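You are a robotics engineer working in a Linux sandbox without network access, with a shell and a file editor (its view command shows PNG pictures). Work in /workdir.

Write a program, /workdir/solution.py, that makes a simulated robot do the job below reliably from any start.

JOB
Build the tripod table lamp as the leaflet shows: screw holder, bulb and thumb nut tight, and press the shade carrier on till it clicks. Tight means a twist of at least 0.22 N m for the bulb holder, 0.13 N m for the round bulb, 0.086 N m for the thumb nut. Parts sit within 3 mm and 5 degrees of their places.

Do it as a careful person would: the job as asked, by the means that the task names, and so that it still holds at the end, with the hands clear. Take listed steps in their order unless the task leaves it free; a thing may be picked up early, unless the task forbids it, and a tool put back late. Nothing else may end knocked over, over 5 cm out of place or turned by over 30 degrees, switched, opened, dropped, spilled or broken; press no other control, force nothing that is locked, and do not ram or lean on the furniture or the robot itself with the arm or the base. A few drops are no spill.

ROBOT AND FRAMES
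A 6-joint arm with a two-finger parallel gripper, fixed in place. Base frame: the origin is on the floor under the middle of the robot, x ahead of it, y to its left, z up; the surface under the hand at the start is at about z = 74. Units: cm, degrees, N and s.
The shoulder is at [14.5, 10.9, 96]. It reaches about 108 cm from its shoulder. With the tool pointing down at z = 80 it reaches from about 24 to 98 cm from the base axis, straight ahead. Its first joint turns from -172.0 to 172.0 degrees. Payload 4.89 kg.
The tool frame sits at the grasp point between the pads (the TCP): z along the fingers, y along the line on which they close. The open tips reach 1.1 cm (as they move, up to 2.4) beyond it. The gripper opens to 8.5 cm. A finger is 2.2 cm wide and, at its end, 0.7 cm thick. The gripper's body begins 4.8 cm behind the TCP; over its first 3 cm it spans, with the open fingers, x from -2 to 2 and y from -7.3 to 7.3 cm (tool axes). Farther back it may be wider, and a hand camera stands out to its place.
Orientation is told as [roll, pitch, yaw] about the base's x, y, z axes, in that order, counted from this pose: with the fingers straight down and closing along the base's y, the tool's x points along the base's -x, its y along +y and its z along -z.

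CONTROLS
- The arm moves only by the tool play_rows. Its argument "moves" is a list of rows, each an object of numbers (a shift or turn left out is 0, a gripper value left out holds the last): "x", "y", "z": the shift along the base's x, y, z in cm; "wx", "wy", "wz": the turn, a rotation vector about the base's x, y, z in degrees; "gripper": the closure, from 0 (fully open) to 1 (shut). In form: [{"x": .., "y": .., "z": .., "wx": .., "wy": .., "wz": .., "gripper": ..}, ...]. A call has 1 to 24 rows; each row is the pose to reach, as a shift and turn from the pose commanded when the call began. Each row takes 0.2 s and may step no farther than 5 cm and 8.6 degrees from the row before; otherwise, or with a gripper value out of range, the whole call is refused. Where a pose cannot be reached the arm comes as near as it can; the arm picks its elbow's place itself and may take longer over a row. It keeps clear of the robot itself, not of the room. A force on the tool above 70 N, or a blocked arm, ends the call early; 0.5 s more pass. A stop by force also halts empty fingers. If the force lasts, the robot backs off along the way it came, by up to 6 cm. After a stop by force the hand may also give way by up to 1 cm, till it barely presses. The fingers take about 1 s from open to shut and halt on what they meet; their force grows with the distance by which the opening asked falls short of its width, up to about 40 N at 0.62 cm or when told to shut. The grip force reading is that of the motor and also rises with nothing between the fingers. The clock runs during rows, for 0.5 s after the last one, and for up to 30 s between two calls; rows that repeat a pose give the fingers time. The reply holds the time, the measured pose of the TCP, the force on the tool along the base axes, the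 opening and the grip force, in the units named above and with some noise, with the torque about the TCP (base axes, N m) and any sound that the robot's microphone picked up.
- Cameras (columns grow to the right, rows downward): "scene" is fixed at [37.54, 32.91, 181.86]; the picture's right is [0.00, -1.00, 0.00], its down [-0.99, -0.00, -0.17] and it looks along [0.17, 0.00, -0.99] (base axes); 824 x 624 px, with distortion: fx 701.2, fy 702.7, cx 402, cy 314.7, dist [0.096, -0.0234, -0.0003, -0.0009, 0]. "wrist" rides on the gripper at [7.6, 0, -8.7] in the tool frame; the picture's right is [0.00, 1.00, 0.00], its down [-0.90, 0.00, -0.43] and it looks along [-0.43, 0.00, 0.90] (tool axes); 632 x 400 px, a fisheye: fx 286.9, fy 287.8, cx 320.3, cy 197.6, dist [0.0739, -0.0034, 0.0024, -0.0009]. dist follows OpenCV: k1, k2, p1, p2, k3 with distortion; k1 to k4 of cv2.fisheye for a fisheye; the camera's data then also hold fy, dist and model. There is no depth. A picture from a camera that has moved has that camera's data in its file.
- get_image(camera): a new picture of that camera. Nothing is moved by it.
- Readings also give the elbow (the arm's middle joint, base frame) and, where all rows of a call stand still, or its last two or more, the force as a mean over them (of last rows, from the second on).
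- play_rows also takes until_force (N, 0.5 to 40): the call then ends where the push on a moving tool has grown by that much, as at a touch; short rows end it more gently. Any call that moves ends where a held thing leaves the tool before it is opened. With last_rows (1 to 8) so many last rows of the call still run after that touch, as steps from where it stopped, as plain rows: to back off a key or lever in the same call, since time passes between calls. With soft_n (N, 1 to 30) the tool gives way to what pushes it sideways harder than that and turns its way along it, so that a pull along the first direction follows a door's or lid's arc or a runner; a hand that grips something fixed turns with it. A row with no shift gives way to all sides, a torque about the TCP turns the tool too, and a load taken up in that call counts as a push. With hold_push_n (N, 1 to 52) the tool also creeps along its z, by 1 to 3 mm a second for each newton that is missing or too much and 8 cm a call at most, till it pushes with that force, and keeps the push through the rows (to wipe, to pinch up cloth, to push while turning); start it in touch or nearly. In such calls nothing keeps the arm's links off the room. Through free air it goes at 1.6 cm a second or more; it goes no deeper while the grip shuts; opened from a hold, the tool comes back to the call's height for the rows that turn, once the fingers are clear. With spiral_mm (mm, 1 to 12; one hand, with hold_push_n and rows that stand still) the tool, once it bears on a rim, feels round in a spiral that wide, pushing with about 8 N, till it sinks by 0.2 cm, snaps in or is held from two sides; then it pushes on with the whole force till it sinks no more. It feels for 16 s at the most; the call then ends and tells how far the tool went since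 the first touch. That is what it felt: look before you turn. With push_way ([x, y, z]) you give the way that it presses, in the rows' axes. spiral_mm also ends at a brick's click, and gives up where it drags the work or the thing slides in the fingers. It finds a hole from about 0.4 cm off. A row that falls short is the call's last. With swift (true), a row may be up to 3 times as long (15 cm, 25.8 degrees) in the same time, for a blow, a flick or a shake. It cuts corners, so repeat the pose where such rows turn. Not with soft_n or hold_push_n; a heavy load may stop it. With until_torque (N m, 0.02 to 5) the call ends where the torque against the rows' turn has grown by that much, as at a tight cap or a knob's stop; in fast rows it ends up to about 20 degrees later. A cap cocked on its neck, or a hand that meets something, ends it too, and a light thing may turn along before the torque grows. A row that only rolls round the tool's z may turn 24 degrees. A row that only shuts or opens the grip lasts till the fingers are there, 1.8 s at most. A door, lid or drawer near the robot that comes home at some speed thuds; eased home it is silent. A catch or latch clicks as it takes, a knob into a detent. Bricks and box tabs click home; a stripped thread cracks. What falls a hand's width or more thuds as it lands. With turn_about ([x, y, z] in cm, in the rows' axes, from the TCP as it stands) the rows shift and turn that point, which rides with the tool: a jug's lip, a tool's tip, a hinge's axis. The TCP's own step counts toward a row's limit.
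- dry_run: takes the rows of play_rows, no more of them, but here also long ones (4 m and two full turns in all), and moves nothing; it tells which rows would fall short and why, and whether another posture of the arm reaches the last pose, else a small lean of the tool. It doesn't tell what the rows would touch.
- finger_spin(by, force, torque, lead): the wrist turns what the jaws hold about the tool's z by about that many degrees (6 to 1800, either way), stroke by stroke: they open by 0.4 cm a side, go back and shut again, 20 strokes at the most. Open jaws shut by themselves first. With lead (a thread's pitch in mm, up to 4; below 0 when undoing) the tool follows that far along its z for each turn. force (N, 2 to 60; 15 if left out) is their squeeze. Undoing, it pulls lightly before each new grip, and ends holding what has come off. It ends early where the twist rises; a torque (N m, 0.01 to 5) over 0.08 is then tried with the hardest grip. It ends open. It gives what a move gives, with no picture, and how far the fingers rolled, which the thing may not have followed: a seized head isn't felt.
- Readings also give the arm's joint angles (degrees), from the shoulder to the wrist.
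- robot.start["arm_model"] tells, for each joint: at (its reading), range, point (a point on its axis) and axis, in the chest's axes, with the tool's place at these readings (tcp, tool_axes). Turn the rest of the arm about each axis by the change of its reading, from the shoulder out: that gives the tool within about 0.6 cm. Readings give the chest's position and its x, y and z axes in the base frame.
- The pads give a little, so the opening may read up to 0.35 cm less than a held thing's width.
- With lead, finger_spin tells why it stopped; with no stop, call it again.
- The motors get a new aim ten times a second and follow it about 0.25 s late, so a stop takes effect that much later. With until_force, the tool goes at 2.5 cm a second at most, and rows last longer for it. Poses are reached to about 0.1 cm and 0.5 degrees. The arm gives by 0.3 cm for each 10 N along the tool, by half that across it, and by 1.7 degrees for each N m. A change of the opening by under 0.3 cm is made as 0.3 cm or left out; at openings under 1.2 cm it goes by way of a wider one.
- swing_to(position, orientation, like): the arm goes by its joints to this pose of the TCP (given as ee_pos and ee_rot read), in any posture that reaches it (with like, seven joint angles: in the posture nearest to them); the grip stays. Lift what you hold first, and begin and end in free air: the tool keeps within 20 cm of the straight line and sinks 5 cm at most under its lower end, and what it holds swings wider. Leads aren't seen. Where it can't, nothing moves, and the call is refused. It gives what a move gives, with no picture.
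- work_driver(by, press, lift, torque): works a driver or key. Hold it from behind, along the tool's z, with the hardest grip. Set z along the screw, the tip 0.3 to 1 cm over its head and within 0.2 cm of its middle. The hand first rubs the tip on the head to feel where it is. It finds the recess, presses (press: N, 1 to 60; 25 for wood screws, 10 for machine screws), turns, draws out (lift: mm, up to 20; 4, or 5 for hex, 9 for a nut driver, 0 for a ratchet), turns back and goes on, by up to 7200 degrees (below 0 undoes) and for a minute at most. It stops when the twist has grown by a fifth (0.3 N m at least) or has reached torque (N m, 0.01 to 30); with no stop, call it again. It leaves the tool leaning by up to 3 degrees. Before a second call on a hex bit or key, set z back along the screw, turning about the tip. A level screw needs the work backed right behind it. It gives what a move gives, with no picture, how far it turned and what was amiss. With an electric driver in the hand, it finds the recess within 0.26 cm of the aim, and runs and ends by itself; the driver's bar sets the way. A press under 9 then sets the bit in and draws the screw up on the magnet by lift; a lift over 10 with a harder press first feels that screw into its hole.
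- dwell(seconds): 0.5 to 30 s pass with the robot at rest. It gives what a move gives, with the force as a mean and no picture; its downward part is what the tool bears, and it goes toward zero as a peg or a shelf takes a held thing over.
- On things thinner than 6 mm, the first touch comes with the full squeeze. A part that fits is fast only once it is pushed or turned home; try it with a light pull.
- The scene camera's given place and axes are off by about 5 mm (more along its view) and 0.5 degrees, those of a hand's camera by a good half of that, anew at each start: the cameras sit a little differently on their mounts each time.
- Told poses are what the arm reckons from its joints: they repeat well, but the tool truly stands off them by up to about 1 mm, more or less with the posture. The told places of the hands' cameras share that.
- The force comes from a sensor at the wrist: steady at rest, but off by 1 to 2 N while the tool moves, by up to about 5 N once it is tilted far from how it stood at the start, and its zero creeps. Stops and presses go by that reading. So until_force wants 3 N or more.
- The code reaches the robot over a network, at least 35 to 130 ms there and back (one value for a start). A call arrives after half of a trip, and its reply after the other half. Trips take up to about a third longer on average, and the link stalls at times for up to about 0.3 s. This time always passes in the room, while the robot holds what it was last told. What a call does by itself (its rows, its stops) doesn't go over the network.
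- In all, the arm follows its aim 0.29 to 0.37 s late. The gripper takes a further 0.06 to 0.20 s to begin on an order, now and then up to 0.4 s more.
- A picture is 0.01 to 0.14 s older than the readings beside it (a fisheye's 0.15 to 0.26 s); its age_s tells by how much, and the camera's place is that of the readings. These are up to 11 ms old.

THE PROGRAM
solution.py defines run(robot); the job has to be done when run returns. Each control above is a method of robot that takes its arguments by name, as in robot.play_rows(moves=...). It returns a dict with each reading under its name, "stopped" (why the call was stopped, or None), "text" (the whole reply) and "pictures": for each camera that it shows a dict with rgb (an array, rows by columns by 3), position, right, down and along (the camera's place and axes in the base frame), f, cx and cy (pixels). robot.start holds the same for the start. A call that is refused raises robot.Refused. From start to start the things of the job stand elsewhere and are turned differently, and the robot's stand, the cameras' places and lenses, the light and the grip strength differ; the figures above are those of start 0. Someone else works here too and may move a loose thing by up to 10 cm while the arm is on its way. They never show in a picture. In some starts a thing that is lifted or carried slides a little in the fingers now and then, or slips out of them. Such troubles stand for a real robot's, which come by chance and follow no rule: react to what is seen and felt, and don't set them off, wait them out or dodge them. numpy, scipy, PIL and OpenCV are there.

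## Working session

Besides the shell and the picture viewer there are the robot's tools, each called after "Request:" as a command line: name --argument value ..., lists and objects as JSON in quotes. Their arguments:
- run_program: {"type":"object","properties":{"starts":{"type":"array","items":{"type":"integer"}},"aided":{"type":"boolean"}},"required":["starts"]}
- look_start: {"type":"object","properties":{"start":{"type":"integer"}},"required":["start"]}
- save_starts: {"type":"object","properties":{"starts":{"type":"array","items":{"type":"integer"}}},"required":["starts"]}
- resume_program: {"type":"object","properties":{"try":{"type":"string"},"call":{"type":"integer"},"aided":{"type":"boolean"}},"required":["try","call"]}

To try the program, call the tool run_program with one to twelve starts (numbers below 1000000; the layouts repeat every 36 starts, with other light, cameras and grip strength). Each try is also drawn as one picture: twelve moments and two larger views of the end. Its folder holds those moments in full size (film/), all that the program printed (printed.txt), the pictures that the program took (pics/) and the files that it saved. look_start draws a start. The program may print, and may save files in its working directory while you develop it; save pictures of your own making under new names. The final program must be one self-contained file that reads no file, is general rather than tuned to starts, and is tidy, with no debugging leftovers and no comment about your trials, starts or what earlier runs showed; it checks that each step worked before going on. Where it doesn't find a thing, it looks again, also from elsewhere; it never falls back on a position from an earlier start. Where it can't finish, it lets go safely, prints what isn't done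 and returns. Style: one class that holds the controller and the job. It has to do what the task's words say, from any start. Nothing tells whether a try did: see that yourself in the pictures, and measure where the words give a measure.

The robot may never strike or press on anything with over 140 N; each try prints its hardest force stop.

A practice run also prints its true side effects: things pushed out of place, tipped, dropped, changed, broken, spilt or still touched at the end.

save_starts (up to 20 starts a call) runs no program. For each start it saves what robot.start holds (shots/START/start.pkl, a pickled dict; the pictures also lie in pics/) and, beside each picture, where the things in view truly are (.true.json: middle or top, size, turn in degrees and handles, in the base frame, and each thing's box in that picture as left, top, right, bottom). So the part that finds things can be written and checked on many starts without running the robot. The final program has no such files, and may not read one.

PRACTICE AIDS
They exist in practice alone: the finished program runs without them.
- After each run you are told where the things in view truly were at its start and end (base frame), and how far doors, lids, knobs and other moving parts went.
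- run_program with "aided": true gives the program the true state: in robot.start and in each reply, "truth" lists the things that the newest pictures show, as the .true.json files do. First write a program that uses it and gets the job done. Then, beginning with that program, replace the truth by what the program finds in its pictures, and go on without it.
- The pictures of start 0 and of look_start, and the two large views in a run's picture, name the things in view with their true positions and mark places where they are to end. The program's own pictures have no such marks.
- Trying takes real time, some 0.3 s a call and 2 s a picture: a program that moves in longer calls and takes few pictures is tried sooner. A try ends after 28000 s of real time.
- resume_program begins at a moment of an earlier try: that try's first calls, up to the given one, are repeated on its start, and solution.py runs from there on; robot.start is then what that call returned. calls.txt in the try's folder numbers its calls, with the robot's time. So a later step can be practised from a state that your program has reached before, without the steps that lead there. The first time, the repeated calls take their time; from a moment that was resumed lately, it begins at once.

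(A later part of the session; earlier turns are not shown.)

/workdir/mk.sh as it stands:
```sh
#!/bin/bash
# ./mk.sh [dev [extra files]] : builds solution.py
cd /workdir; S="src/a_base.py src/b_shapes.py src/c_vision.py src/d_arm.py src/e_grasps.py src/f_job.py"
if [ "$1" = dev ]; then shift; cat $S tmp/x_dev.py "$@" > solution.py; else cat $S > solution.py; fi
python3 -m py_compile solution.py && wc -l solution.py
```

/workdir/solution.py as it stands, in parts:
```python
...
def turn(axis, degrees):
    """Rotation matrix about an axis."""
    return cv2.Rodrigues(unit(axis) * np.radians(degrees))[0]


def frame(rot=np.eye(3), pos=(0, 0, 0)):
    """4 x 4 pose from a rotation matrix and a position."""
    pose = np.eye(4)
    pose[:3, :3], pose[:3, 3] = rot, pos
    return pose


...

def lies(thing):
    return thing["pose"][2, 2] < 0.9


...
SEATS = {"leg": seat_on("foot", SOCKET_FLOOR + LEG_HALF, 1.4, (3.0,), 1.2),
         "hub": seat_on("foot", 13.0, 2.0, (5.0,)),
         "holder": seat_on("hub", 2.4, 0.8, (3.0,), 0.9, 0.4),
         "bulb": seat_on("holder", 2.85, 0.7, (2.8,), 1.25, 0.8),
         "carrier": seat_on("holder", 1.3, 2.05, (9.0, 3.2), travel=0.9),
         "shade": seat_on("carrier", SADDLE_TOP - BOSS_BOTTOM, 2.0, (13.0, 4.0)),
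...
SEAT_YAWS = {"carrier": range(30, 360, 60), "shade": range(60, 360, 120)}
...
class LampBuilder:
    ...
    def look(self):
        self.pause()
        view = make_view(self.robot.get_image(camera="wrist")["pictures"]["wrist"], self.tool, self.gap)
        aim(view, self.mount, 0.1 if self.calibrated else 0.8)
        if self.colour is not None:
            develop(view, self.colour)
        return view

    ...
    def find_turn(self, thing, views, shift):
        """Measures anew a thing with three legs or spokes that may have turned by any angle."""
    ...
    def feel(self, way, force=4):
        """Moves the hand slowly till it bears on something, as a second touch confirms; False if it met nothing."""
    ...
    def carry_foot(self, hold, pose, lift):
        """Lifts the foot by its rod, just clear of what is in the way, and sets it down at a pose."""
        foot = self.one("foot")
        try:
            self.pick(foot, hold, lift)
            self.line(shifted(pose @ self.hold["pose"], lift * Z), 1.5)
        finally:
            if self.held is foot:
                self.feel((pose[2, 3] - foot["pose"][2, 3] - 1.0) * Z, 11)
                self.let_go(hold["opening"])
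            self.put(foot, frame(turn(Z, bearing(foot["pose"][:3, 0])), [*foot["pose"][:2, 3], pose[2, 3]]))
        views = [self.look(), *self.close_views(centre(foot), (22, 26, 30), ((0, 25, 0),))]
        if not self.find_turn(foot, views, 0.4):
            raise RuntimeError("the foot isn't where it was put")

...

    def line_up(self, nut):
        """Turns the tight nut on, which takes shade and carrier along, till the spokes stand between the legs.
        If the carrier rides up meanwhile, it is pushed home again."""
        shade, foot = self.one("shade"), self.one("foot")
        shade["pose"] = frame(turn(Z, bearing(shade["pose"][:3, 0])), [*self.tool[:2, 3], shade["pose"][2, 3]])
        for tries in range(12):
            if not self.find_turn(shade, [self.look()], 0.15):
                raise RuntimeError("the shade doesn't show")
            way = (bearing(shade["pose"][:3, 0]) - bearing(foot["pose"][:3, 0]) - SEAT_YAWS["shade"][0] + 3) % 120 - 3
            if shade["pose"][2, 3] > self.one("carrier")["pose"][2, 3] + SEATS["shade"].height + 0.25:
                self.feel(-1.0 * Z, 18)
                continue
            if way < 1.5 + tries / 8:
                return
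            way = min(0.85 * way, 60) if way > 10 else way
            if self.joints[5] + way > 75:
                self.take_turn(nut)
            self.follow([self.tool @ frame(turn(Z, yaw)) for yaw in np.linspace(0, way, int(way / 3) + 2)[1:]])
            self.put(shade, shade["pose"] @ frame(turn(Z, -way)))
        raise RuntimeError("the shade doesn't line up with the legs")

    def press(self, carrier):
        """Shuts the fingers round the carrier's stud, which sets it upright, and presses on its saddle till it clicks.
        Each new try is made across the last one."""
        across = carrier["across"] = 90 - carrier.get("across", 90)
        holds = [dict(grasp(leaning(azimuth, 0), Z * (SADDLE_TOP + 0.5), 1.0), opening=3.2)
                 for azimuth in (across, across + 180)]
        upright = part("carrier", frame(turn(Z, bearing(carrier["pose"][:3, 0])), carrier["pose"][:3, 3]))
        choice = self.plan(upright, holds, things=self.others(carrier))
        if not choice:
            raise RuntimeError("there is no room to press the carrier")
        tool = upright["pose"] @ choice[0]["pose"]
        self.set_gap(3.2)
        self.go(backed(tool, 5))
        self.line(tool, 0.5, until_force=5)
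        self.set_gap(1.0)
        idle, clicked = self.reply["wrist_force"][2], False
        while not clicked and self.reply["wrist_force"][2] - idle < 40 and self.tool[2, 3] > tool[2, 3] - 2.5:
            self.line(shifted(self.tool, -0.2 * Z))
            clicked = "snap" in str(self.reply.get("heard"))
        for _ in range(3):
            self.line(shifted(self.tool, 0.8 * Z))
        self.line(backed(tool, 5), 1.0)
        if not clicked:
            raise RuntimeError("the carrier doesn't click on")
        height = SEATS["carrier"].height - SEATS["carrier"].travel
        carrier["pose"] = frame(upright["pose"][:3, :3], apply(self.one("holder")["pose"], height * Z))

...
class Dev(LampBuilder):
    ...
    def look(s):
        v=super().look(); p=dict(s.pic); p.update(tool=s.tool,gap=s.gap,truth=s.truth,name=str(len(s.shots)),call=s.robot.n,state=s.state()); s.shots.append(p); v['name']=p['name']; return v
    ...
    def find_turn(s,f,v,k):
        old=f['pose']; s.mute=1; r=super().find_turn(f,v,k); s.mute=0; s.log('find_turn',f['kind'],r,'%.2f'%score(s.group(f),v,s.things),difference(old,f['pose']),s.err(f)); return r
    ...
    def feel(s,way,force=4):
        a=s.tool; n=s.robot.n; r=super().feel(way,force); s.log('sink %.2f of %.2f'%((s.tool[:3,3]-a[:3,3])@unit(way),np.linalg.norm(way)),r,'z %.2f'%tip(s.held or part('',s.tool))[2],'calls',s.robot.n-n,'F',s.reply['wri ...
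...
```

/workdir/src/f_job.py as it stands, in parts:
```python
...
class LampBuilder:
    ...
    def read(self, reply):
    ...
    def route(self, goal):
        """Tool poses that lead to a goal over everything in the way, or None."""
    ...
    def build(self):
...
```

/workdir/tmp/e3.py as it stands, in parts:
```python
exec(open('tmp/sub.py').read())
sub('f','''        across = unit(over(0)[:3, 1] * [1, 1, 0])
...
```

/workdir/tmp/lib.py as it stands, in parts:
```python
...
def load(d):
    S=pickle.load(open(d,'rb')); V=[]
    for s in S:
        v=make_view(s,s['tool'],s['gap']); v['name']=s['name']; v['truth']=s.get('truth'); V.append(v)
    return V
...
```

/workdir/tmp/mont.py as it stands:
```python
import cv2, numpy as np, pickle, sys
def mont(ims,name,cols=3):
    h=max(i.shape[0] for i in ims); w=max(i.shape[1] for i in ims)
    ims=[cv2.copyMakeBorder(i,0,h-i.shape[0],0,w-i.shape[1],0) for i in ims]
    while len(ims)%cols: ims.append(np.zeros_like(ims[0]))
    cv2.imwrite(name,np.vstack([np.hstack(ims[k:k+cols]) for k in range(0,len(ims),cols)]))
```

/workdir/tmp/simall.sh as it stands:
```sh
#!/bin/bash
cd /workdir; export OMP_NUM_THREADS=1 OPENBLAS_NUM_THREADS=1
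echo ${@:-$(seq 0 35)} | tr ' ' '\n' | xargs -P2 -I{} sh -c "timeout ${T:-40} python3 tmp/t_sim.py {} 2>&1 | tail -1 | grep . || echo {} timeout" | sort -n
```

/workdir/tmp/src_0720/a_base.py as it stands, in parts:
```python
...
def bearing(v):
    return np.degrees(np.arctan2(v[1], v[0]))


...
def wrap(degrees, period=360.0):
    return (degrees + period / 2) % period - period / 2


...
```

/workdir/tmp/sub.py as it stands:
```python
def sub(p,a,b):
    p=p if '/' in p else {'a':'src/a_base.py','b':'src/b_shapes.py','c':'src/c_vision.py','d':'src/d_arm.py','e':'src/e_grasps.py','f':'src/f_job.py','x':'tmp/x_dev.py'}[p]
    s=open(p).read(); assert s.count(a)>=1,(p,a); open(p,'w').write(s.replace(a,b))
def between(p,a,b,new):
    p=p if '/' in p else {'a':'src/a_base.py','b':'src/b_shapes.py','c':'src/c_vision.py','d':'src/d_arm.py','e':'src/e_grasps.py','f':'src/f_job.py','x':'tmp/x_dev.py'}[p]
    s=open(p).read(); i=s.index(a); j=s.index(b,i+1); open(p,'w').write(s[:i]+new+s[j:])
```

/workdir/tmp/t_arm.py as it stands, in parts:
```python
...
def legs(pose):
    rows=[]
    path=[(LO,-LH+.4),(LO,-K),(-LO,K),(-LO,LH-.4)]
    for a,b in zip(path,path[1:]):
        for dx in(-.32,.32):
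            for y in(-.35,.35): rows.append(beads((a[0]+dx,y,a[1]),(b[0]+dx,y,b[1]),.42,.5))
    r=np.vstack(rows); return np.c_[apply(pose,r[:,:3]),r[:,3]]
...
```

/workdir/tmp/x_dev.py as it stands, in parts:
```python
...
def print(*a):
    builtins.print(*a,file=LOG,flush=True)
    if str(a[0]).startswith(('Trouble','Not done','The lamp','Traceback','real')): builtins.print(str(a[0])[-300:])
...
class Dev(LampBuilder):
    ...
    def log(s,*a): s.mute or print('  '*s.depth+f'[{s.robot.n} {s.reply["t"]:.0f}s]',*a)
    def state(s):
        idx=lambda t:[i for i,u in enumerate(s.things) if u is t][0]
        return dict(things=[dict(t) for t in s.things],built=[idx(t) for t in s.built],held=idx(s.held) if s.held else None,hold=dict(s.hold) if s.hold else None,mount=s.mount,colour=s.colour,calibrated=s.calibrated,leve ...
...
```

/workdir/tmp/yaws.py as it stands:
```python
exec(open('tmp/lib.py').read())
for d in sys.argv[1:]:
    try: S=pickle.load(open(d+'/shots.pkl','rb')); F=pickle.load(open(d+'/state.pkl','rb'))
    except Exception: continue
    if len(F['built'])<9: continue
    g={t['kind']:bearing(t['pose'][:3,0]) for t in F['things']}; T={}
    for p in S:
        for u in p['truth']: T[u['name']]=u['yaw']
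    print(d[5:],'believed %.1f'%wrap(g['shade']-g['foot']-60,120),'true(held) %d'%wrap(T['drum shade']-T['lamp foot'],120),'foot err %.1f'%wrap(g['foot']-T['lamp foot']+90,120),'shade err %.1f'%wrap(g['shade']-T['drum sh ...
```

```bash
cd /workdir && python3 tmp/yaws.py runs/072_start136 runs/079_start148; python3 - <<'EOF'
exec(open('tmp/lib.py').read())
for d in ('runs/079_start148','runs/072_start136'):
    S=pickle.load(open(d+'/shots.pkl','rb')); print(d)
    for p in S:
        st=p['state']
        if len(st['built'])<6: continue
        g={t['kind']:bearing(t['pose'][:3,0]) for t in st['things']}; T={u['name']:u['yaw'] for u in p['truth']}
        if len(st['built'])>=7 and 'shade carrier' in T: print(p['name'],p['call'],len(st['built']),'carrier true',T.get('shade carrier'),'bel %.1f'%wrap(g['carrier']+90,180),'shade true',T.get('drum shade'),'bel %.1f'%wrap(g['shade']+150,120),'foot',T.get('lamp foot'),'bel %.1f'%wrap(g['foot']+90,120))
EOF
```

```text
072_start136 believed 0.4 true(held) -4 foot err -4.1 shade err 0.2 carrier -2
079_start148 believed 0.6 true(held) 0 foot err -0.4 shade err 0.2 carrier -4
runs/079_start148
67 607 7 carrier true 106.0 bel 4.6 shade true -87.0 bel 33.1 foot 95.0 bel -25.4
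69 643 7 carrier true 106.0 bel 11.4 shade true -135.0 bel -18.9 foot 95.0 bel -25.4
70 650 7 carrier true 106.0 bel 15.8 shade true -134.0 bel -14.2 foot 95.0 bel -25.4
71 664 8 carrier true 106.0 bel 15.4 shade true -130.0 bel -14.7 foot 95.0 bel -25.4
73 677 8 carrier true 106.0 bel 15.4 shade true -130.0 bel -14.7 foot 95.0 bel -25.4
74 686 8 carrier true 106.0 bel 15.4 shade true -130.0 bel -10.1 foot 95.0 bel -25.4
75 746 9 carrier true 93.0 bel 15.4 shade true -144.0 bel -10.2 foot 95.0 bel -25.4
76 749 9 carrier true 91.0 bel 15.4 shade true -145.0 bel -25.4 foot 95.0 bel -25.4
runs/072_start136
120 804 7 carrier true 40.0 bel -50.1 shade true -48.0 bel -47.7 foot -80.0 bel 39.9
121 828 7 carrier true 40.0 bel -50.3 shade true -48.0 bel -47.7 foot -80.0 bel 39.9
122 844 7 carrier true 40.0 bel -50.3 shade true -55.0 bel 47.3 foot -80.0 bel 39.9
123 847 7 carrier true 40.0 bel -50.3 shade true -55.0 bel 47.3 foot -80.0 bel 39.9
124 850 7 carrier true 40.0 bel -50.3 shade true -55.0 bel 47.3 foot -80.0 bel 39.9
125 853 7 carrier true 40.0 bel -50.3 shade true -55.0 bel 47.3 foot -80.0 bel 39.9
126 856 7 carrier true 40.0 bel -50.3 shade true -55.0 bel 47.3 foot -80.0 bel 39.9
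127 859 7 carrier true 40.0 bel -50.3 shade true -55.0 bel 47.3 foot -80.0 bel 39.9
128 863 7 carrier true 40.0 bel -50.3 shade true -55.0 bel 47.3 foot -80.0 bel 39.9
129 866 7 carrier true 40.0 bel -50.3 shade true -55.0 bel 47.3 foot -80.0 bel 39.9
130 870 7 carrier true 40.0 bel -50.3 shade true -55.0 bel 47.3 foot -80.0 bel 39.9
131 873 7 carrier true 40.0 bel -50.3 shade true -55.0 bel 47.3 foot -80.0 bel 39.9
132 876 7 carrier true 40.0 bel -50.3 shade true -55.0 bel 47.3 foot -80.0 bel 39.9
133 880 7 carrier true 40.0 bel -50.3 shade true -55.0 bel 47.3 foot -80.0 bel 39.9
134 883 7 carrier true 40.0 bel -50.3 shade true -55.0 bel 47.3 foot -80.0 bel 39.9
135 886 7 carrier true 40.0 bel -50.3 shade true -55.0 bel 30.4 foot -80.0 bel 39.9
136 890 7 carrier true 40.0 bel -50.3 shade true -55.0 bel -46.5 foot -80.0 bel 39.9
137 900 7 carrier true 40.0 bel -50.3 shade true -88.0 bel 59.4 foot -80.0 bel 39.9
138 907 7 carrier true 40.0 bel -50.3 shade true -90.0 bel 59.0 foot -80.0 bel 39.9
139 912 7 carrier true 40.0 bel -50.3 shade true -90.0 bel -59.0 foot -80.0 bel 39.9
140 917 7 carrier true 40.0 bel -50.3 shade true -90.0 bel 59.5 foot -80.0 bel 39.9
141 920 7 carrier true 40.0 bel -50.3 shade true -90.0 bel 59.5 foot -80.0 bel 39.9
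142 923 7 carrier true 40.0 bel -50.3 shade true -90.0 bel 59.5 foot -80.0 bel 39.9
143 926 7 carrier true 40.0 bel -50.3 shade true -90.0 bel 59.5 foot -80.0 bel 39.9
144 929 7 carrier true 40.0 bel -50.3 shade true -90.0 bel 59.5 foot -80.0 bel 39.9
145 932 7 carrier true 40.0 bel -50.3 shade true -90.0 bel 59.5 foot -80.0 bel 39.9
146 936 7 carrier true 40.0 bel -50.3 shade true -90.0 bel 59.5 foot -80.0 bel 39.9
147 939 7 carrier true 40.0 bel -50.3 shade true -90.0 bel 59.5 foot -80.0 bel 39.9
148 943 7 carrier true 40.0 bel -50.3 shade true -90.0 bel 59.5 foot -80.0 bel 39.9
149 946 7 carrier true 40.0 bel -50.3 shade true -90.0 bel 59.5 foot -80.0 bel 39.9
150 950 7 carrier true 40.0 bel -50.3 shade true -90.0 bel 59.5 foot -80.0 bel 39.9
151 953 7 carrier true 40.0 bel -50.3 shade true -90.0 bel 59.5 foot -80.0 bel 39.9
152 957 7 carrier true 40.0 bel -50.3 shade true -90.0 bel 59.5 foot -80.0 bel 39.9
153 962 7 carrier true 40.0 bel -50.3 shade true -90.0 bel -59.7 foot -80.0 bel 39.9
154 973 7 carrier true 40.0 bel -50.3 shade true -86.0 bel -14.8 foot -80.0 bel 39.9
155 980 7 carrier true 40.0 bel -50.3 shade true -95.0 bel -14.5 foot -80.0 bel 39.9
156 985 7 carrier true 40.0 bel -50.3 shade true -95.0 bel -14.5 foot -80.0 bel 39.9
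157 988 7 carrier true 40.0 bel -50.3 shade true -95.0 bel -14.5 foot -80.0 bel 39.9
158 991 7 carrier true 40.0 bel -50.3 shade true -95.0 bel -14.5 foot -80.0 bel 39.9
159 994 7 carrier true 40.0 bel -50.3 shade true -95.0 bel -14.5 foot -80.0 bel 39.9
160 997 7 carrier true 40.0 bel -50.3 shade true -95.0 bel -14.5 foot -80.0 bel 39.9
161 1000 7 carrier true 40.0 bel -50.3 shade true -95.0 bel -14.5 foot -80.0 bel 39.9
162 1004 7 carrier true 40.0 bel -50.3 shade true -95.0 bel -14.5 foot -80.0 bel 39.9
163 1007 7 carrier true 40.0 bel -50.3 shade true -95.0 bel -14.5 foot -80.0 bel 39.9
164 1011 7 carrier true 40.0 bel -50.3 shade true -95.0 bel -14.5 foot -80.0 bel 39.9
165 1014 7 carrier true 40.0 bel -50.3 shade true -95.0 bel -14.5 foot -80.0 bel 39.9
166 1018 7 carrier true 40.0 bel -50.3 shade true -95.0 bel -14.5 foot -80.0 bel 39.9
167 1021 7 carrier true 40.0 bel -50.3 shade true -95.0 bel -14.5 foot -80.0 bel 39.9
168 1025 7 carrier true 40.0 bel -50.3 shade true -95.0 bel -14.5 foot -80.0 bel 39.9
169 1028 7 carrier true 40.0 bel -50.3 shade true -95.0 bel -14.5 foot -80.0 bel 39.9
170 1033 7 carrier true 40.0 bel -50.3 shade true -95.0 bel -33.9 foot -80.0 bel 39.9
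171 1038 7 carrier true 40.0 bel -50.3 shade true -95.0 bel -35.0 foot -80.0 bel 39.9
172 1048 7 carrier true 40.0 bel -50.3 shade true -66.0 bel 25.4 foot -80.0 bel 39.9
173 1055 7 carrier true 40.0 bel -50.3 shade true -58.0 bel 25.0 foot -80.0 bel 39.9
174 1060 7 carrier true 45.0 bel -50.3 shade true -86.0 bel 25.0 foot -76.0 bel 39.9
175 1063 7 carrier true 45.0 bel -50.3 shade true -86.0 bel 25.0 foot -76.0 bel 39.9
176 1066 7 carrier true 45.0 bel -50.3 shade true -86.0 bel 25.0 foot -76.0 bel 39.9
177 1069 7 carrier true 45.0 bel -50.3 shade true -86.0 bel 25.0 foot -76.0 bel 39.9
178 1072 7 carrier true 45.0 bel -50.3 shade true -86.0 bel 25.0 foot -76.0 bel 39.9
179 1075 7 carrier true 45.0 bel -50.3 shade true -86.0 bel 25.0 foot -76.0 bel 39.9
180 1079 7 carrier true 45.0 bel -50.3 shade true -86.0 bel 25.0 foot -76.0 bel 39.9
181 1082 7 carrier true 45.0 bel -50.3 shade true -86.0 bel 25.0 foot -76.0 bel 39.9
182 1086 7 carrier true 45.0 bel -50.3 shade true -86.0 bel 25.0 foot -76.0 bel 39.9
183 1089 7 carrier true 45.0 bel -50.3 shade true -86.0 bel 25.0 foot -76.0 bel 39.9
184 1093 7 carrier true 45.0 bel -50.3 shade true -86.0 bel 25.0 foot -76.0 bel 39.9
185 1096 7 carrier true 45.0 bel -50.3 shade true -86.0 bel 25.0 foot -76.0 bel 39.9
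186 1100 7 carrier true 45.0 bel -50.3 shade true -86.0 bel 25.0 foot -76.0 bel 39.9
187 1104 7 carrier true 45.0 bel -50.3 shade true -86.0 bel -26.5 foot -76.0 bel 39.9
188 1107 7 carrier true 45.0 bel -50.3 shade true -86.0 bel -26.5 foot -76.0 bel 39.9
189 1110 7 carrier true 45.0 bel -50.3 shade true -86.0 bel -26.5 foot -76.0 bel 39.9
190 1115 7 carrier true 45.0 bel -50.3 shade true -86.0 bel -26.5 foot -76.0 bel 39.9
191 1125 7 carrier true 45.0 bel -50.3 shade true -48.0 bel -16.6 foot -76.0 bel 39.9
192 1133 7 carrier true 45.0 bel -50.3 shade true -47.0 bel -16.5 foot -76.0 bel 39.9
193 1137 7 carrier true 45.0 bel -50.3 shade true -47.0 bel -16.8 foot -76.0 bel 39.9
194 1147 7 carrier true 45.0 bel -50.3 shade true -84.0 bel 31.5 foot -76.0 bel 39.9
195 1154 7 carrier true 45.0 bel -50.3 shade true -110.0 bel 31.3 foot -76.0 bel 39.9
196 1158 7 carrier true 45.0 bel -50.3 shade true -110.0 bel 15.2 foot -76.0 bel 39.9
197 1167 7 carrier true 45.0 bel -50.3 shade true -80.0 bel 39.5 foot -76.0 bel 39.9
198 1172 7 carrier true 45.0 bel -50.3 shade true -80.0 bel 39.5 foot -76.0 bel 39.9
199 1188 8 carrier true 45.0 bel -46.1 shade true -76.0 bel 43.9 foot -76.0 bel 39.9
200 1191 8 carrier true 45.0 bel -46.1 shade true -76.0 bel 43.9 foot -76.0 bel 39.9
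201 1201 8 carrier true 45.0 bel -46.1 shade true -76.0 bel 43.9 foot -76.0 bel 39.9
202 1208 8 carrier true 45.0 bel -46.1 shade true -76.0 bel 43.7 foot -76.0 bel 39.9
203 1386 9 carrier true -47.0 bel -46.1 shade true -168.0 bel 43.8 foot -76.0 bel 39.9
204 1389 9 carrier true -73.0 bel -46.1 shade true 166.0 bel 44.7 foot -76.0 bel 39.9
205 1392 9 carrier true -78.0 bel -46.1 shade true 160.0 bel 39.9 foot -76.0 bel 39.9
```

```bash
cd /workdir && cat > tmp/e4.py <<'EOF'
exec(open('tmp/sub.py').read())
between('f','    def line_up(self, nut):','            if way < 1.5 + tries / 8:','''    def line_up(self, nut):
        """Turns the tight nut on, which takes shade and carrier along, till the spokes stand between the legs.
        A skew between the two is shared out. If the carrier rides up meanwhile, it is pushed home again."""
        shade, carrier, foot = map(self.one, ("shade", "carrier", "foot"))
        skew = shade.setdefault("skew", wrap(facing(carrier) - facing(shade) - SEAT_YAWS["carrier"][0], 60))
        goal = facing(foot) + SEAT_YAWS["shade"][0] - np.clip(skew / 3, -2, 2)
        shade["pose"] = frame(turn(Z, facing(shade)), [*self.tool[:2, 3], shade["pose"][2, 3]])
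        for tries in range(12):
            if not self.find_turn(shade, [self.look()], 0.15):
                raise RuntimeError("the shade doesn't show")
            way = (facing(shade) - goal + 3) % 120 - 3
            if shade["pose"][2, 3] > carrier["pose"][2, 3] + SEATS["shade"].height + 0.25:
                self.feel(-1.0 * Z, 18)
                continue
''')
sub('b','''def lies(thing):''','''def facing(thing):
    return bearing(thing["pose"][:3, 0])


def lies(thing):''')
sub('f','bearing(foot["pose"][:3, 0])','facing(foot)')
sub('f','bearing(carrier["pose"][:3, 0])','facing(carrier)')
EOF
python3 tmp/e4.py && ./mk.sh && grep -n "facing(" solution.py | cut -c1-150 && awk 'length>120' solution.py | wc -l && T=120 tmp/simall.sh 2 9; ./mk.sh dev
```

```text
2301 solution.py
261:def facing(thing):
2050:            self.put(foot, frame(turn(Z, facing(foot)), [*foot["pose"][:2, 3], pose[2, 3]]))
2206:        skew = shade.setdefault("skew", wrap(facing(carrier) - facing(shade) - SEAT_YAWS["carrier"][0], 60))
2207:        goal = facing(foot) + SEAT_YAWS["shade"][0] - np.clip(skew / 3, -2, 2)
2208:        shade["pose"] = frame(turn(Z, facing(shade)), [*self.tool[:2, 3], shade["pose"][2, 3]])
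2212:            way = (facing(shade) - goal + 3) % 120 - 3
2231:        upright = part("carrier", frame(turn(Z, facing(carrier)), carrier["pose"][:3, 3]))
0
2 OK 9s 1113 rows foot 0/-60; foot 0/-100
9 OK 11s 1288 rows foot 0/20; foot 0/-60; foot 28/0
2408 solution.py
```

```bash
cd /workdir && ./mk.sh && cp solution.py tmp/final_0845.py && grep -c "truth\|open(\|pickle" solution.py; grep -n "^class \|print(" solution.py
```

```text
2301 solution.py
0
1236:class LampBuilder:
2273:                print(f"Trouble: {trouble}.")
2296:            print(f"Trouble: {trouble}.")
2297:        print("Not done: " + ", ".join(name for name, _ in steps) + "." if steps else "The lamp is built.")
```

Request:
run_program --starts '[161,162,163,164,165,166,167,168]' --aided false

```text
start 161: the program ran to its end; ended at 1678 s after 792 calls; force stops 0; side effects: none; picture: runs/081_start161/film.png
truly, at the start (base frame, cm): lamp foot middle [28.0, 70.9, 82.1], turned -129.0 degrees; lamp leg middle [43.1, 63.2, 74.7], turned -51.0 degrees; lamp leg middle [53.4, 56.5, 74.7], turned -60.0 degrees; lamp leg middle [59.9, 48.3, 74.7], turned -57.0 degrees; lamp hub middle [31.6, 55.3, 75.0], turned -21.0 degrees; drum shade middle [18.2, 93.0, 79.3], turned 72.0 degrees; bulb holder middle [40.5, 45.5, 75.8], turned 56.0 degrees; round bulb middle [32.0, 36.9, 75.5], turned -3.0 degrees; shade carrier middle [19.5, 49.2, 75.8], turned -107.0 degrees; thumb nut middle [20.8, 60.5, 75.2], turned 168.0 degrees; block letter middle [53.4, 28.6, 77.4], turned -45.0 degrees; block letter middle [59.0, 23.0, 77.4], turned -45.0 degrees; block letter middle [59.8, 35.0, 77.4], turned -45.0 degrees; block letter middle [65.4, 29.3, 77.4], turned -45.0 degrees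; block letter middle [64.7, 17.3, 77.4], turned -45.0 degrees; bulb stand middle [49.9, 36.4, 75.0], turned -45.0 degrees
truly, at the end (base frame, cm): lamp foot middle [34.0, 70.0, 82.1], turned 170.0 degrees; lamp leg middle [30.8, 68.9, 81.6], turned 20.0 degrees; lamp leg middle [36.6, 67.8, 81.6], turned 142.0 degrees; lamp leg middle [34.7, 73.3, 81.6], turned 80.0 degrees; lamp hub middle [34.0, 70.1, 88.0], turned -10.0 degrees; drum shade middle [34.0, 69.9, 95.2], turned -69.0 degrees; bulb holder middle [34.0, 70.0, 90.8], turned 24.0 degrees; round bulb middle [34.0, 70.0, 94.4], turned -149.0 degrees; shade carrier middle [34.0, 70.0, 95.4], turned 52.0 degrees; thumb nut middle [34.0, 70.0, 101.7], turned -12.0 degrees
The lamp is built.

start 162: the program ran to its end; ended at 1787 s after 839 calls; force stops 0; side effects: none; picture: runs/081_start162/film.png
truly, at the start (base frame, cm): lamp foot middle [33.8, 69.2, 82.1], turned -38.0 degrees; lamp leg middle [45.7, 59.2, 74.7], turned -64.0 degrees; lamp leg middle [53.7, 53.7, 74.7], turned -45.0 degrees; lamp leg middle [59.0, 48.4, 74.7], turned -45.0 degrees; lamp hub middle [27.8, 53.9, 75.0], turned 79.0 degrees; drum shade middle [13.3, 84.4, 79.3], turned -108.0 degrees; bulb holder middle [31.2, 36.2, 75.8], turned 133.0 degrees; round bulb middle [64.7, 44.3, 75.5], turned 7.0 degrees; shade carrier middle [17.8, 59.1, 75.8], turned -25.0 degrees; thumb nut middle [5.7, 54.8, 75.2], turned -166.0 degrees; block letter middle [53.4, 28.6, 77.4], turned -45.0 degrees; bulb stand middle [49.9, 36.4, 75.0], turned -45.0 degrees; block letter middle [59.8, 35.0, 77.4], turned -45.0 degrees; block letter middle [59.0, 23.0, 77.4], turned -45.0 degrees; block letter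 middle [65.4, 29.3, 77.4], turned -45.0 degrees; block letter middle [64.7, 17.3, 77.4], turned -45.0 degrees
truly, at the end (base frame, cm): lamp foot middle [31.6, 68.0, 82.1], turned -75.0 degrees; lamp leg middle [33.9, 65.6, 81.6], turned -45.0 degrees; lamp leg middle [28.3, 67.2, 81.6], turned 15.0 degrees; lamp leg middle [32.5, 71.3, 81.6], turned -103.0 degrees; lamp hub middle [31.5, 68.0, 88.0], turned 89.0 degrees; drum shade middle [31.5, 68.0, 95.3], turned 166.0 degrees; bulb holder middle [31.6, 68.0, 90.8], turned 106.0 degrees; round bulb middle [31.6, 68.0, 94.4], turned 124.0 degrees; shade carrier middle [31.6, 68.0, 95.4], turned 106.0 degrees; thumb nut middle [31.6, 68.0, 101.8], turned 9.0 degrees
Trouble: the leg isn't where it was.
The lamp is built.

start 163: the program ran to its end; ended at 1750 s after 778 calls; force stops 0; side effects: none; picture: runs/081_start163/film.png
truly, at the start (base frame, cm): lamp foot middle [67.8, 14.9, 82.1], turned -177.0 degrees; lamp leg middle [71.0, 2.5, 74.7], turned -90.0 degrees; lamp leg middle [72.0, -5.3, 74.7], turned -87.0 degrees; lamp leg middle [74.1, -16.6, 74.7], turned -94.0 degrees; lamp hub middle [44.8, -0.3, 75.0], turned -43.0 degrees; drum shade middle [74.1, 49.6, 79.3], turned -24.0 degrees; bulb holder middle [50.8, 22.5, 75.8], turned 156.0 degrees; round bulb middle [38.9, -11.0, 75.5], turned 131.0 degrees; shade carrier middle [49.9, 36.4, 75.8], turned -106.0 degrees; thumb nut middle [39.8, 28.8, 75.2], turned -7.0 degrees
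truly, at the end (base frame, cm): lamp foot middle [68.2, 14.0, 82.1], turned 105.0 degrees; lamp leg middle [67.3, 10.7, 81.6], turned -104.0 degrees; lamp leg middle [65.8, 16.4, 81.6], turned -44.0 degrees; drum shade middle [68.2, 14.0, 95.3], turned -133.0 degrees; bulb holder middle [68.2, 14.0, 90.8], turned 87.0 degrees; round bulb middle [68.2, 13.9, 94.4], turned 147.0 degrees; shade carrier middle [68.2, 14.0, 95.4], turned -14.0 degrees; thumb nut middle [68.2, 13.9, 101.7], turned 166.0 degrees; bulb stand middle [56.0, -14.2, 75.0], turned -90.0 degrees
Trouble: the leg isn't where it was.
The lamp is built.

start 164: the program ran to its end; ended at 1784 s after 766 calls; force stops 0; side effects: none; picture: runs/081_start164/film.png
truly, at the start (base frame, cm): lamp foot middle [35.6, 60.1, 82.1], turned -40.0 degrees; lamp leg middle [52.0, 55.5, 74.7], turned -45.0 degrees; lamp leg middle [57.7, 50.3, 74.7], turned -44.0 degrees; lamp leg middle [60.9, 40.9, 74.7], turned -41.0 degrees; lamp hub middle [34.7, 41.6, 75.0], turned -52.0 degrees; drum shade middle [31.6, 92.2, 79.3], turned -131.0 degrees; bulb holder middle [20.6, 46.7, 75.8], turned 80.0 degrees; round bulb middle [44.2, 47.6, 75.5], turned 49.0 degrees; shade carrier middle [18.7, 64.2, 75.8], turned 42.0 degrees; thumb nut middle [45.2, 69.1, 75.2], turned -9.0 degrees; bulb stand middle [53.4, 32.9, 75.0], turned -45.0 degrees; block letter middle [56.9, 25.1, 77.4], turned -45.0 degrees; block letter middle [63.3, 31.5, 77.4], turned -45.0 degrees; block letter middle [62.6, 19.4, 77.4], turned -45.0 degrees; block letter middle [68.9, 25.8, 77.4], turned -45.0 degrees; block letter middle [75.3, 32.2, 77.4], turned -45.0 degrees
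truly, at the end (base frame, cm): lamp foot middle [7.9, 54.0, 82.1], turned -80.0 degrees; lamp leg middle [10.0, 51.3, 81.6], turned -49.0 degrees; lamp leg middle [9.0, 57.1, 81.6], turned 70.0 degrees; lamp leg middle [4.5, 53.4, 81.6], turned -170.0 degrees; lamp hub middle [7.8, 54.1, 88.0], turned -28.0 degrees; drum shade middle [7.9, 54.0, 95.2], turned 161.0 degrees; bulb holder middle [7.9, 54.0, 90.8], turned 38.0 degrees; round bulb middle [7.9, 54.0, 94.4], turned -99.0 degrees; shade carrier middle [7.9, 54.0, 95.4], turned 41.0 degrees; thumb nut middle [7.9, 54.0, 101.7], turned -159.0 degrees
Trouble: the leg isn't where it was.
The lamp is built.

start 165: the program ran to its end; ended at 1551 s after 716 calls; force stops 0; side effects: none; picture: runs/081_start165/film.png
truly, at the start (base frame, cm): lamp foot middle [65.3, 22.0, 82.1], turned 0.0 degrees; lamp leg middle [61.4, 7.6, 74.7], turned -97.0 degrees; lamp leg middle [70.0, -2.4, 74.7], turned -75.0 degrees; lamp leg middle [73.4, -14.0, 74.7], turned -85.0 degrees; lamp hub middle [49.4, 27.6, 75.0], turned -104.0 degrees; drum shade middle [68.3, 42.4, 79.3], turned 5.0 degrees; bulb holder middle [48.6, 2.7, 75.8], turned 74.0 degrees; round bulb middle [48.5, 14.8, 75.5], turned -139.0 degrees; shade carrier middle [49.6, 50.2, 75.8], turned 70.0 degrees; thumb nut middle [42.0, 34.2, 75.2], turned 176.0 degrees
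truly, at the end (base frame, cm): lamp foot middle [65.5, 21.9, 82.1], turned -145.0 degrees; lamp leg middle [63.6, 24.7, 81.6], turned 125.0 degrees; lamp leg middle [64.0, 18.8, 81.6], turned -114.0 degrees; drum shade middle [65.5, 21.8, 95.2], turned -143.0 degrees; bulb holder middle [65.5, 21.9, 90.8], turned 44.0 degrees; round bulb middle [65.5, 21.9, 94.4], turned 171.0 degrees; shade carrier middle [65.5, 21.9, 95.4], turned -23.0 degrees; thumb nut middle [65.5, 21.9, 101.7], turned -2.0 degrees
The lamp is built.

start 166: the program ran to its end; ended at 2184 s after 984 calls; force stops 0; side effects: none; picture: runs/081_start166/film.png
truly, at the start (base frame, cm): lamp foot middle [26.3, 70.5, 82.1], turned 139.0 degrees; lamp leg middle [48.5, 72.8, 74.7], turned -45.0 degrees; lamp leg middle [53.1, 67.3, 74.7], turned -43.0 degrees; lamp leg middle [62.8, 59.7, 74.7], turned -20.0 degrees; lamp hub middle [20.4, 54.3, 75.0], turned -158.0 degrees; drum shade middle [5.8, 84.7, 79.3], turned -31.0 degrees; bulb holder middle [67.7, 71.4, 75.8], turned 46.0 degrees; round bulb middle [35.3, 56.6, 75.5], turned 149.0 degrees; shade carrier middle [41.5, 77.2, 75.8], turned -47.0 degrees; thumb nut middle [28.3, 89.2, 75.2], turned -85.0 degrees
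truly, at the end (base frame, cm): lamp foot middle [38.1, 43.9, 82.1], turned 39.0 degrees; lamp leg middle [40.2, 41.3, 81.6], turned 129.0 degrees; lamp leg middle [34.7, 43.5, 81.6], turned 11.0 degrees; lamp hub middle [38.1, 43.9, 88.0], turned 147.0 degrees; drum shade middle [38.1, 44.0, 95.3], turned 160.0 degrees; bulb holder middle [38.1, 43.9, 90.8], turned -12.0 degrees; round bulb middle [38.1, 43.9, 94.4], turned 80.0 degrees; shade carrier middle [38.1, 43.9, 95.4], turned 161.0 degrees; thumb nut middle [38.1, 43.9, 101.8], turned 66.0 degrees; block letter middle [53.4, 42.8, 77.4], turned -45.0 degrees; bulb stand middle [49.7, 50.6, 75.0], turned -45.0 degrees; block letter middle [59.0, 37.1, 77.4], turned -45.0 degrees; block letter middle [59.8, 49.1, 77.4], turned -45.0 degrees
Trouble: the leg isn't between the fingers.
Trouble: no free way for the arm.
Trouble: the leg can't be reached.
The lamp is built.

start 167: the program ran to its end; ended at 1727 s after 771 calls; force stops 0; side effects: none; picture: runs/081_start167/film.png
truly, at the start (base frame, cm): lamp foot middle [46.5, 68.4, 82.1], turned -102.0 degrees; lamp leg middle [62.4, 58.5, 74.7], turned -45.0 degrees; lamp leg middle [67.9, 53.7, 74.7], turned -45.0 degrees; lamp leg middle [73.2, 48.4, 74.7], turned -45.0 degrees; lamp hub middle [52.7, 37.6, 75.0], turned 63.0 degrees; drum shade middle [29.3, 93.5, 79.3], turned 133.0 degrees; bulb holder middle [41.0, 43.9, 75.8], turned -129.0 degrees; round bulb middle [83.2, 54.2, 75.5], turned 124.0 degrees; shade carrier middle [29.8, 56.3, 75.8], turned 11.0 degrees; thumb nut middle [28.2, 70.9, 75.2], turned 174.0 degrees
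truly, at the end (base frame, cm): lamp foot middle [56.0, 56.0, 82.1], turned 148.0 degrees; lamp leg middle [57.9, 58.8, 81.6], turned -121.0 degrees; lamp leg middle [52.7, 56.2, 81.6], turned -2.0 degrees; lamp leg middle [57.6, 53.0, 81.6], turned 118.0 degrees; lamp hub middle [56.0, 55.9, 88.0], turned 97.0 degrees; drum shade middle [56.0, 55.9, 95.3], turned 29.0 degrees; bulb holder middle [56.0, 56.0, 90.8], turned -174.0 degrees; round bulb middle [56.0, 56.0, 94.4], turned -144.0 degrees; shade carrier middle [56.0, 56.0, 95.4], turned 28.0 degrees; thumb nut middle [56.0, 56.0, 101.7], turned -7.0 degrees
The lamp is built.

start 168: the program ran to its end; ended at 2133 s after 976 calls; force stops 0; side effects: none; picture: runs/081_start168/film.png
truly, at the start (base frame, cm): lamp foot middle [49.1, 76.5, 82.1], turned -20.0 degrees; lamp leg middle [60.4, 65.8, 74.7], turned -32.0 degrees; lamp leg middle [68.6, 61.6, 74.7], turned -42.0 degrees; lamp leg middle [72.2, 54.3, 74.7], turned -42.0 degrees; lamp hub middle [37.8, 65.5, 75.0], turned 11.0 degrees; drum shade middle [30.0, 92.4, 79.3], turned -24.0 degrees; bulb holder middle [44.2, 48.7, 75.8], turned 78.0 degrees; round bulb middle [85.6, 65.6, 75.5], turned -31.0 degrees; shade carrier middle [22.1, 60.7, 75.8], turned 159.0 degrees; thumb nut middle [34.5, 55.2, 75.2], turned -31.0 degrees; block letter middle [67.5, 35.7, 77.4], turned -45.0 degrees; bulb stand middle [64.0, 43.5, 75.0], turned -45.0 degrees; block letter middle [73.2, 30.1, 77.4], turned -45.0 degrees; block letter middle [73.9, 42.1, 77.4], turned -45.0 degrees; block letter middle [78.8, 24.4, 77.4], turned -45.0 degrees; block letter middle [79.5, 36.4, 77.4], turned -45.0 degrees
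truly, at the end (base frame, cm): lamp foot middle [47.4, 74.6, 82.1], turned -91.0 degrees; lamp leg middle [44.1, 74.7, 81.6], turned 0.0 degrees; lamp leg middle [60.1, 55.8, 74.7], turned -42.0 degrees; lamp leg middle [49.1, 71.6, 81.6], turned 120.0 degrees; lamp hub middle [37.8, 65.5, 75.0], turned 11.0 degrees; drum shade middle [30.0, 92.4, 79.3], turned -24.0 degrees; bulb holder middle [44.2, 48.7, 75.8], turned 78.0 degrees; round bulb middle [85.6, 65.6, 75.5], turned -31.0 degrees; shade carrier middle [22.1, 60.7, 75.8], turned 159.0 degrees; thumb nut middle [34.5, 55.2, 75.2], turned -31.0 degrees; block letter middle [67.5, 35.7, 77.4], turned -45.0 degrees
Trouble: no free way for the arm.
Trouble: no free way for the arm.
Trouble: no free way for the arm.
Trouble: no free way for the arm.
Trouble: no free way for the arm.
Trouble: no free way for the arm.
Trouble: no free way for the arm.
Trouble: no free way for the arm.
Trouble: no free way for the arm.
Trouble: no free way for the arm.
Trouble: no free way for the arm.
Trouble: no free way for the arm.
Not done: leg 3, placing the foot, hub, holder, bulb, carrier, shade, nut.
```

View /workdir/runs/081_start168/film.png

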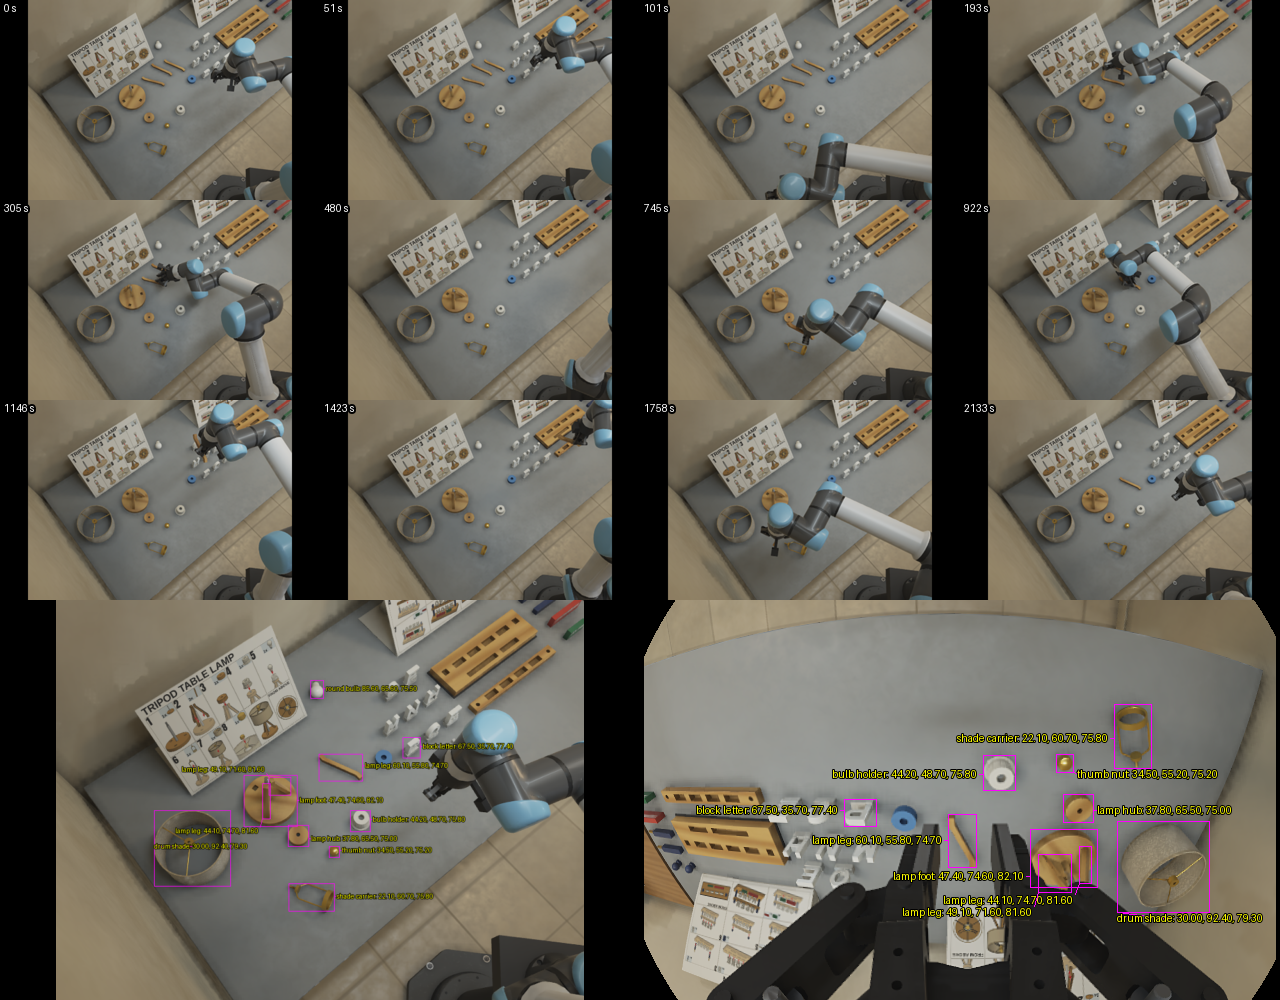

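```bash
cd /workdir; ls runs/081_start168 runs/081_start168/pics | head -20; ls runs/081_start168/pics | wc -l; sed -n '1,3p' runs/081_start168/calls.txt | cut -c1-200; grep -n get_image runs/081_start168/calls.txt | awk '{printf "%s ", $1}' | cut -c1-900
```

```text
runs/081_start168:
calls.txt
film
film.png
pics
printed.txt
solution.py

runs/081_start168/pics:
000_scene.json
000_scene.png
000_wrist.json
000_wrist.png
003_wrist.json
003_wrist.png
007_wrist.json
007_wrist.png
010_wrist.json
010_wrist.png
014_wrist.json
442
1 3.5 s play_rows
2 4.7 s dwell
3 4.8 s get_image
3:3 6:6 9:9 12:12 15:15 18:18 22:22 25:25 29:29 32:32 36:36 39:39 43:43 46:46 49:49 52:52 55:55 58:58 61:61 64:64 70:70 81:81 108:108 111:111 126:126 130:130 135:135 146:146 172:172 176:176 189:189 193:193 198:198 210:210 213:213 216:216 219:219 222:222 225:225 229:229 232:232 236:236 239:239 243:243 246:246 250:250 255:255 263:263 267:267 277:277 285:285 288:288 299:299 302:302 305:305 308:308 311:311 314:314 318:318 321:321 325:325 328:328 332:332 335:335 339:339 342:342 345:345 353:353 356:356 367:367 370:370 373:373 376:376 379:379 382:382 386:386 389:389 393:393 396:396 400:400 403:403 407:407 411:411 419:419 422:422 433:433 436:436 439:439 442:442 445:445 448:448 452:452 455:455 459:459 462:462 466:466 469:469 473:473 476:476 479:479 487:487 490:490 501:501 504:504 507:507 510:510 513:513 516:516 520:520 523:523 527:527 530:530 534:534 537:537 541:541 544:544 552:552 555:555 566:56
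```

```bash
cd /workdir && cat > tmp/x_noway.py <<'EOF'
class Halt(BaseException): pass
_go=Dev.go
def go(s,goal):
    if s.route(goal) is None:
        s.log('NO WAY',goal[:3,3]); pickle.dump(dict(s.state(),field=s.field,table=s.table,arm=s.arm,tool=s.tool,joints=s.joints,gap=s.gap,goal=goal),open('noway.pkl','wb'))
        print(''.join(traceback.format_stack()[-6:])); raise Halt()
    return _go(s,goal)
Dev.go=go
_fit=Dev.fit
def fit(s,k): raise Halt()
Dev.fit=fit
def MAIN(d):
    try: d.build()
    except Halt: pass
EOF
./mk.sh dev tmp/x_noway.py
```

```text
2422 solution.py
```

Request:
run_program --starts '[168,166]' --aided true

```text
start 168: the program ran to its end; ended at 830 s after 394 calls; force stops 0; side effects: none; picture: runs/082_start168/film.png
truly, at the start (base frame, cm): lamp foot middle [49.1, 76.5, 82.1], turned -20.0 degrees; lamp leg middle [60.4, 65.8, 74.7], turned -32.0 degrees; lamp leg middle [68.6, 61.6, 74.7], turned -42.0 degrees; lamp leg middle [72.2, 54.3, 74.7], turned -42.0 degrees; lamp hub middle [37.8, 65.5, 75.0], turned 11.0 degrees; drum shade middle [30.0, 92.4, 79.3], turned -24.0 degrees; bulb holder middle [44.2, 48.7, 75.8], turned 78.0 degrees; round bulb middle [85.6, 65.6, 75.5], turned -31.0 degrees; shade carrier middle [22.1, 60.7, 75.8], turned 159.0 degrees; thumb nut middle [34.5, 55.2, 75.2], turned -31.0 degrees; block letter middle [67.5, 35.7, 77.4], turned -45.0 degrees; bulb stand middle [64.0, 43.5, 75.0], turned -45.0 degrees; block letter middle [73.2, 30.1, 77.4], turned -45.0 degrees; block letter middle [73.9, 42.1, 77.4], turned -45.0 degrees; block letter middle [78.8, 24.4, 77.4], turned -45.0 degrees; block letter middle [79.5, 36.4, 77.4], turned -45.0 degrees
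truly, at the end (base frame, cm): lamp foot middle [56.0, 57.9, 82.1], turned -112.0 degrees; lamp leg middle [52.9, 59.2, 81.6], turned -21.0 degrees; lamp leg middle [58.7, 60.0, 81.6], turned 39.0 degrees; lamp leg middle [56.5, 54.6, 81.6], turned 99.0 degrees; lamp hub middle [37.8, 65.5, 75.0], turned 11.0 degrees; drum shade middle [30.0, 92.4, 79.3], turned -24.0 degrees; bulb holder middle [44.2, 48.7, 75.8], turned 78.0 degrees; round bulb middle [63.7, 43.5, 77.8], turned 164.0 degrees; shade carrier middle [22.1, 60.7, 75.8], turned 159.0 degrees; thumb nut middle [34.5, 55.2, 75.2], turned -31.0 degrees; bulb stand middle [63.8, 43.5, 75.0], turned -45.0 degrees; block letter middle [67.5, 35.7, 77.4], turned -45.0 degrees; block letter middle [73.9, 42.1, 77.4], turned -45.0 degrees; block letter middle [79.5, 36.4, 77.4], turned -45.0 degrees; block letter middle [73.2, 30.1, 77.4], turned -45.0 degrees; lamp leaflet middle [68.2, 88.9, 87.3], turned -45.0 degrees
Trouble: the foot isn't where it was seen.
real 336 s cpu 64 s mem 293 MB

start 166: the program ran to its end; ended at 768 s after 383 calls; force stops 0; side effects: none; picture: runs/082_start166/film.png
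truly, at the start (base frame, cm): lamp foot middle [26.3, 70.5, 82.1], turned 139.0 degrees; lamp leg middle [48.5, 72.8, 74.7], turned -45.0 degrees; lamp leg middle [53.1, 67.3, 74.7], turned -43.0 degrees; lamp leg middle [62.8, 59.7, 74.7], turned -20.0 degrees; lamp hub middle [20.4, 54.3, 75.0], turned -158.0 degrees; drum shade middle [5.8, 84.7, 79.3], turned -31.0 degrees; bulb holder middle [67.7, 71.4, 75.8], turned 46.0 degrees; round bulb middle [35.3, 56.6, 75.5], turned 149.0 degrees; shade carrier middle [41.5, 77.2, 75.8], turned -47.0 degrees; thumb nut middle [28.3, 89.2, 75.2], turned -85.0 degrees
truly, at the end (base frame, cm): lamp foot middle [37.8, 41.9, 82.1], turned 29.0 degrees; lamp leg middle [34.5, 42.0, 81.6], turned 0.0 degrees; lamp leg middle [39.4, 38.9, 81.6], turned 119.0 degrees; lamp leg middle [39.6, 44.8, 81.6], turned 60.0 degrees; lamp hub middle [20.4, 54.3, 75.0], turned -158.0 degrees; drum shade middle [5.8, 84.7, 79.3], turned -31.0 degrees; bulb holder middle [50.0, 64.0, 75.8], turned 46.0 degrees; round bulb middle [49.5, 50.7, 77.8], turned 143.0 degrees; shade carrier middle [41.5, 77.2, 75.8], turned -47.0 degrees; thumb nut middle [14.0, 72.1, 75.2], turned -85.0 degrees; block letter middle [53.4, 42.8, 77.4], turned -45.0 degrees; bulb stand middle [49.6, 50.7, 75.0], turned -45.0 degrees; block letter middle [59.0, 37.1, 77.4], turned -45.0 degrees; block letter middle [59.8, 49.1, 77.4], turned -45.0 degrees; block letter middle [64.7, 31.5, 77.4], turned -45.0 degrees; block letter middle [65.4, 43.5, 77.4], turned -45.0 degrees
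real 333 s cpu 66 s mem 292 MB
```

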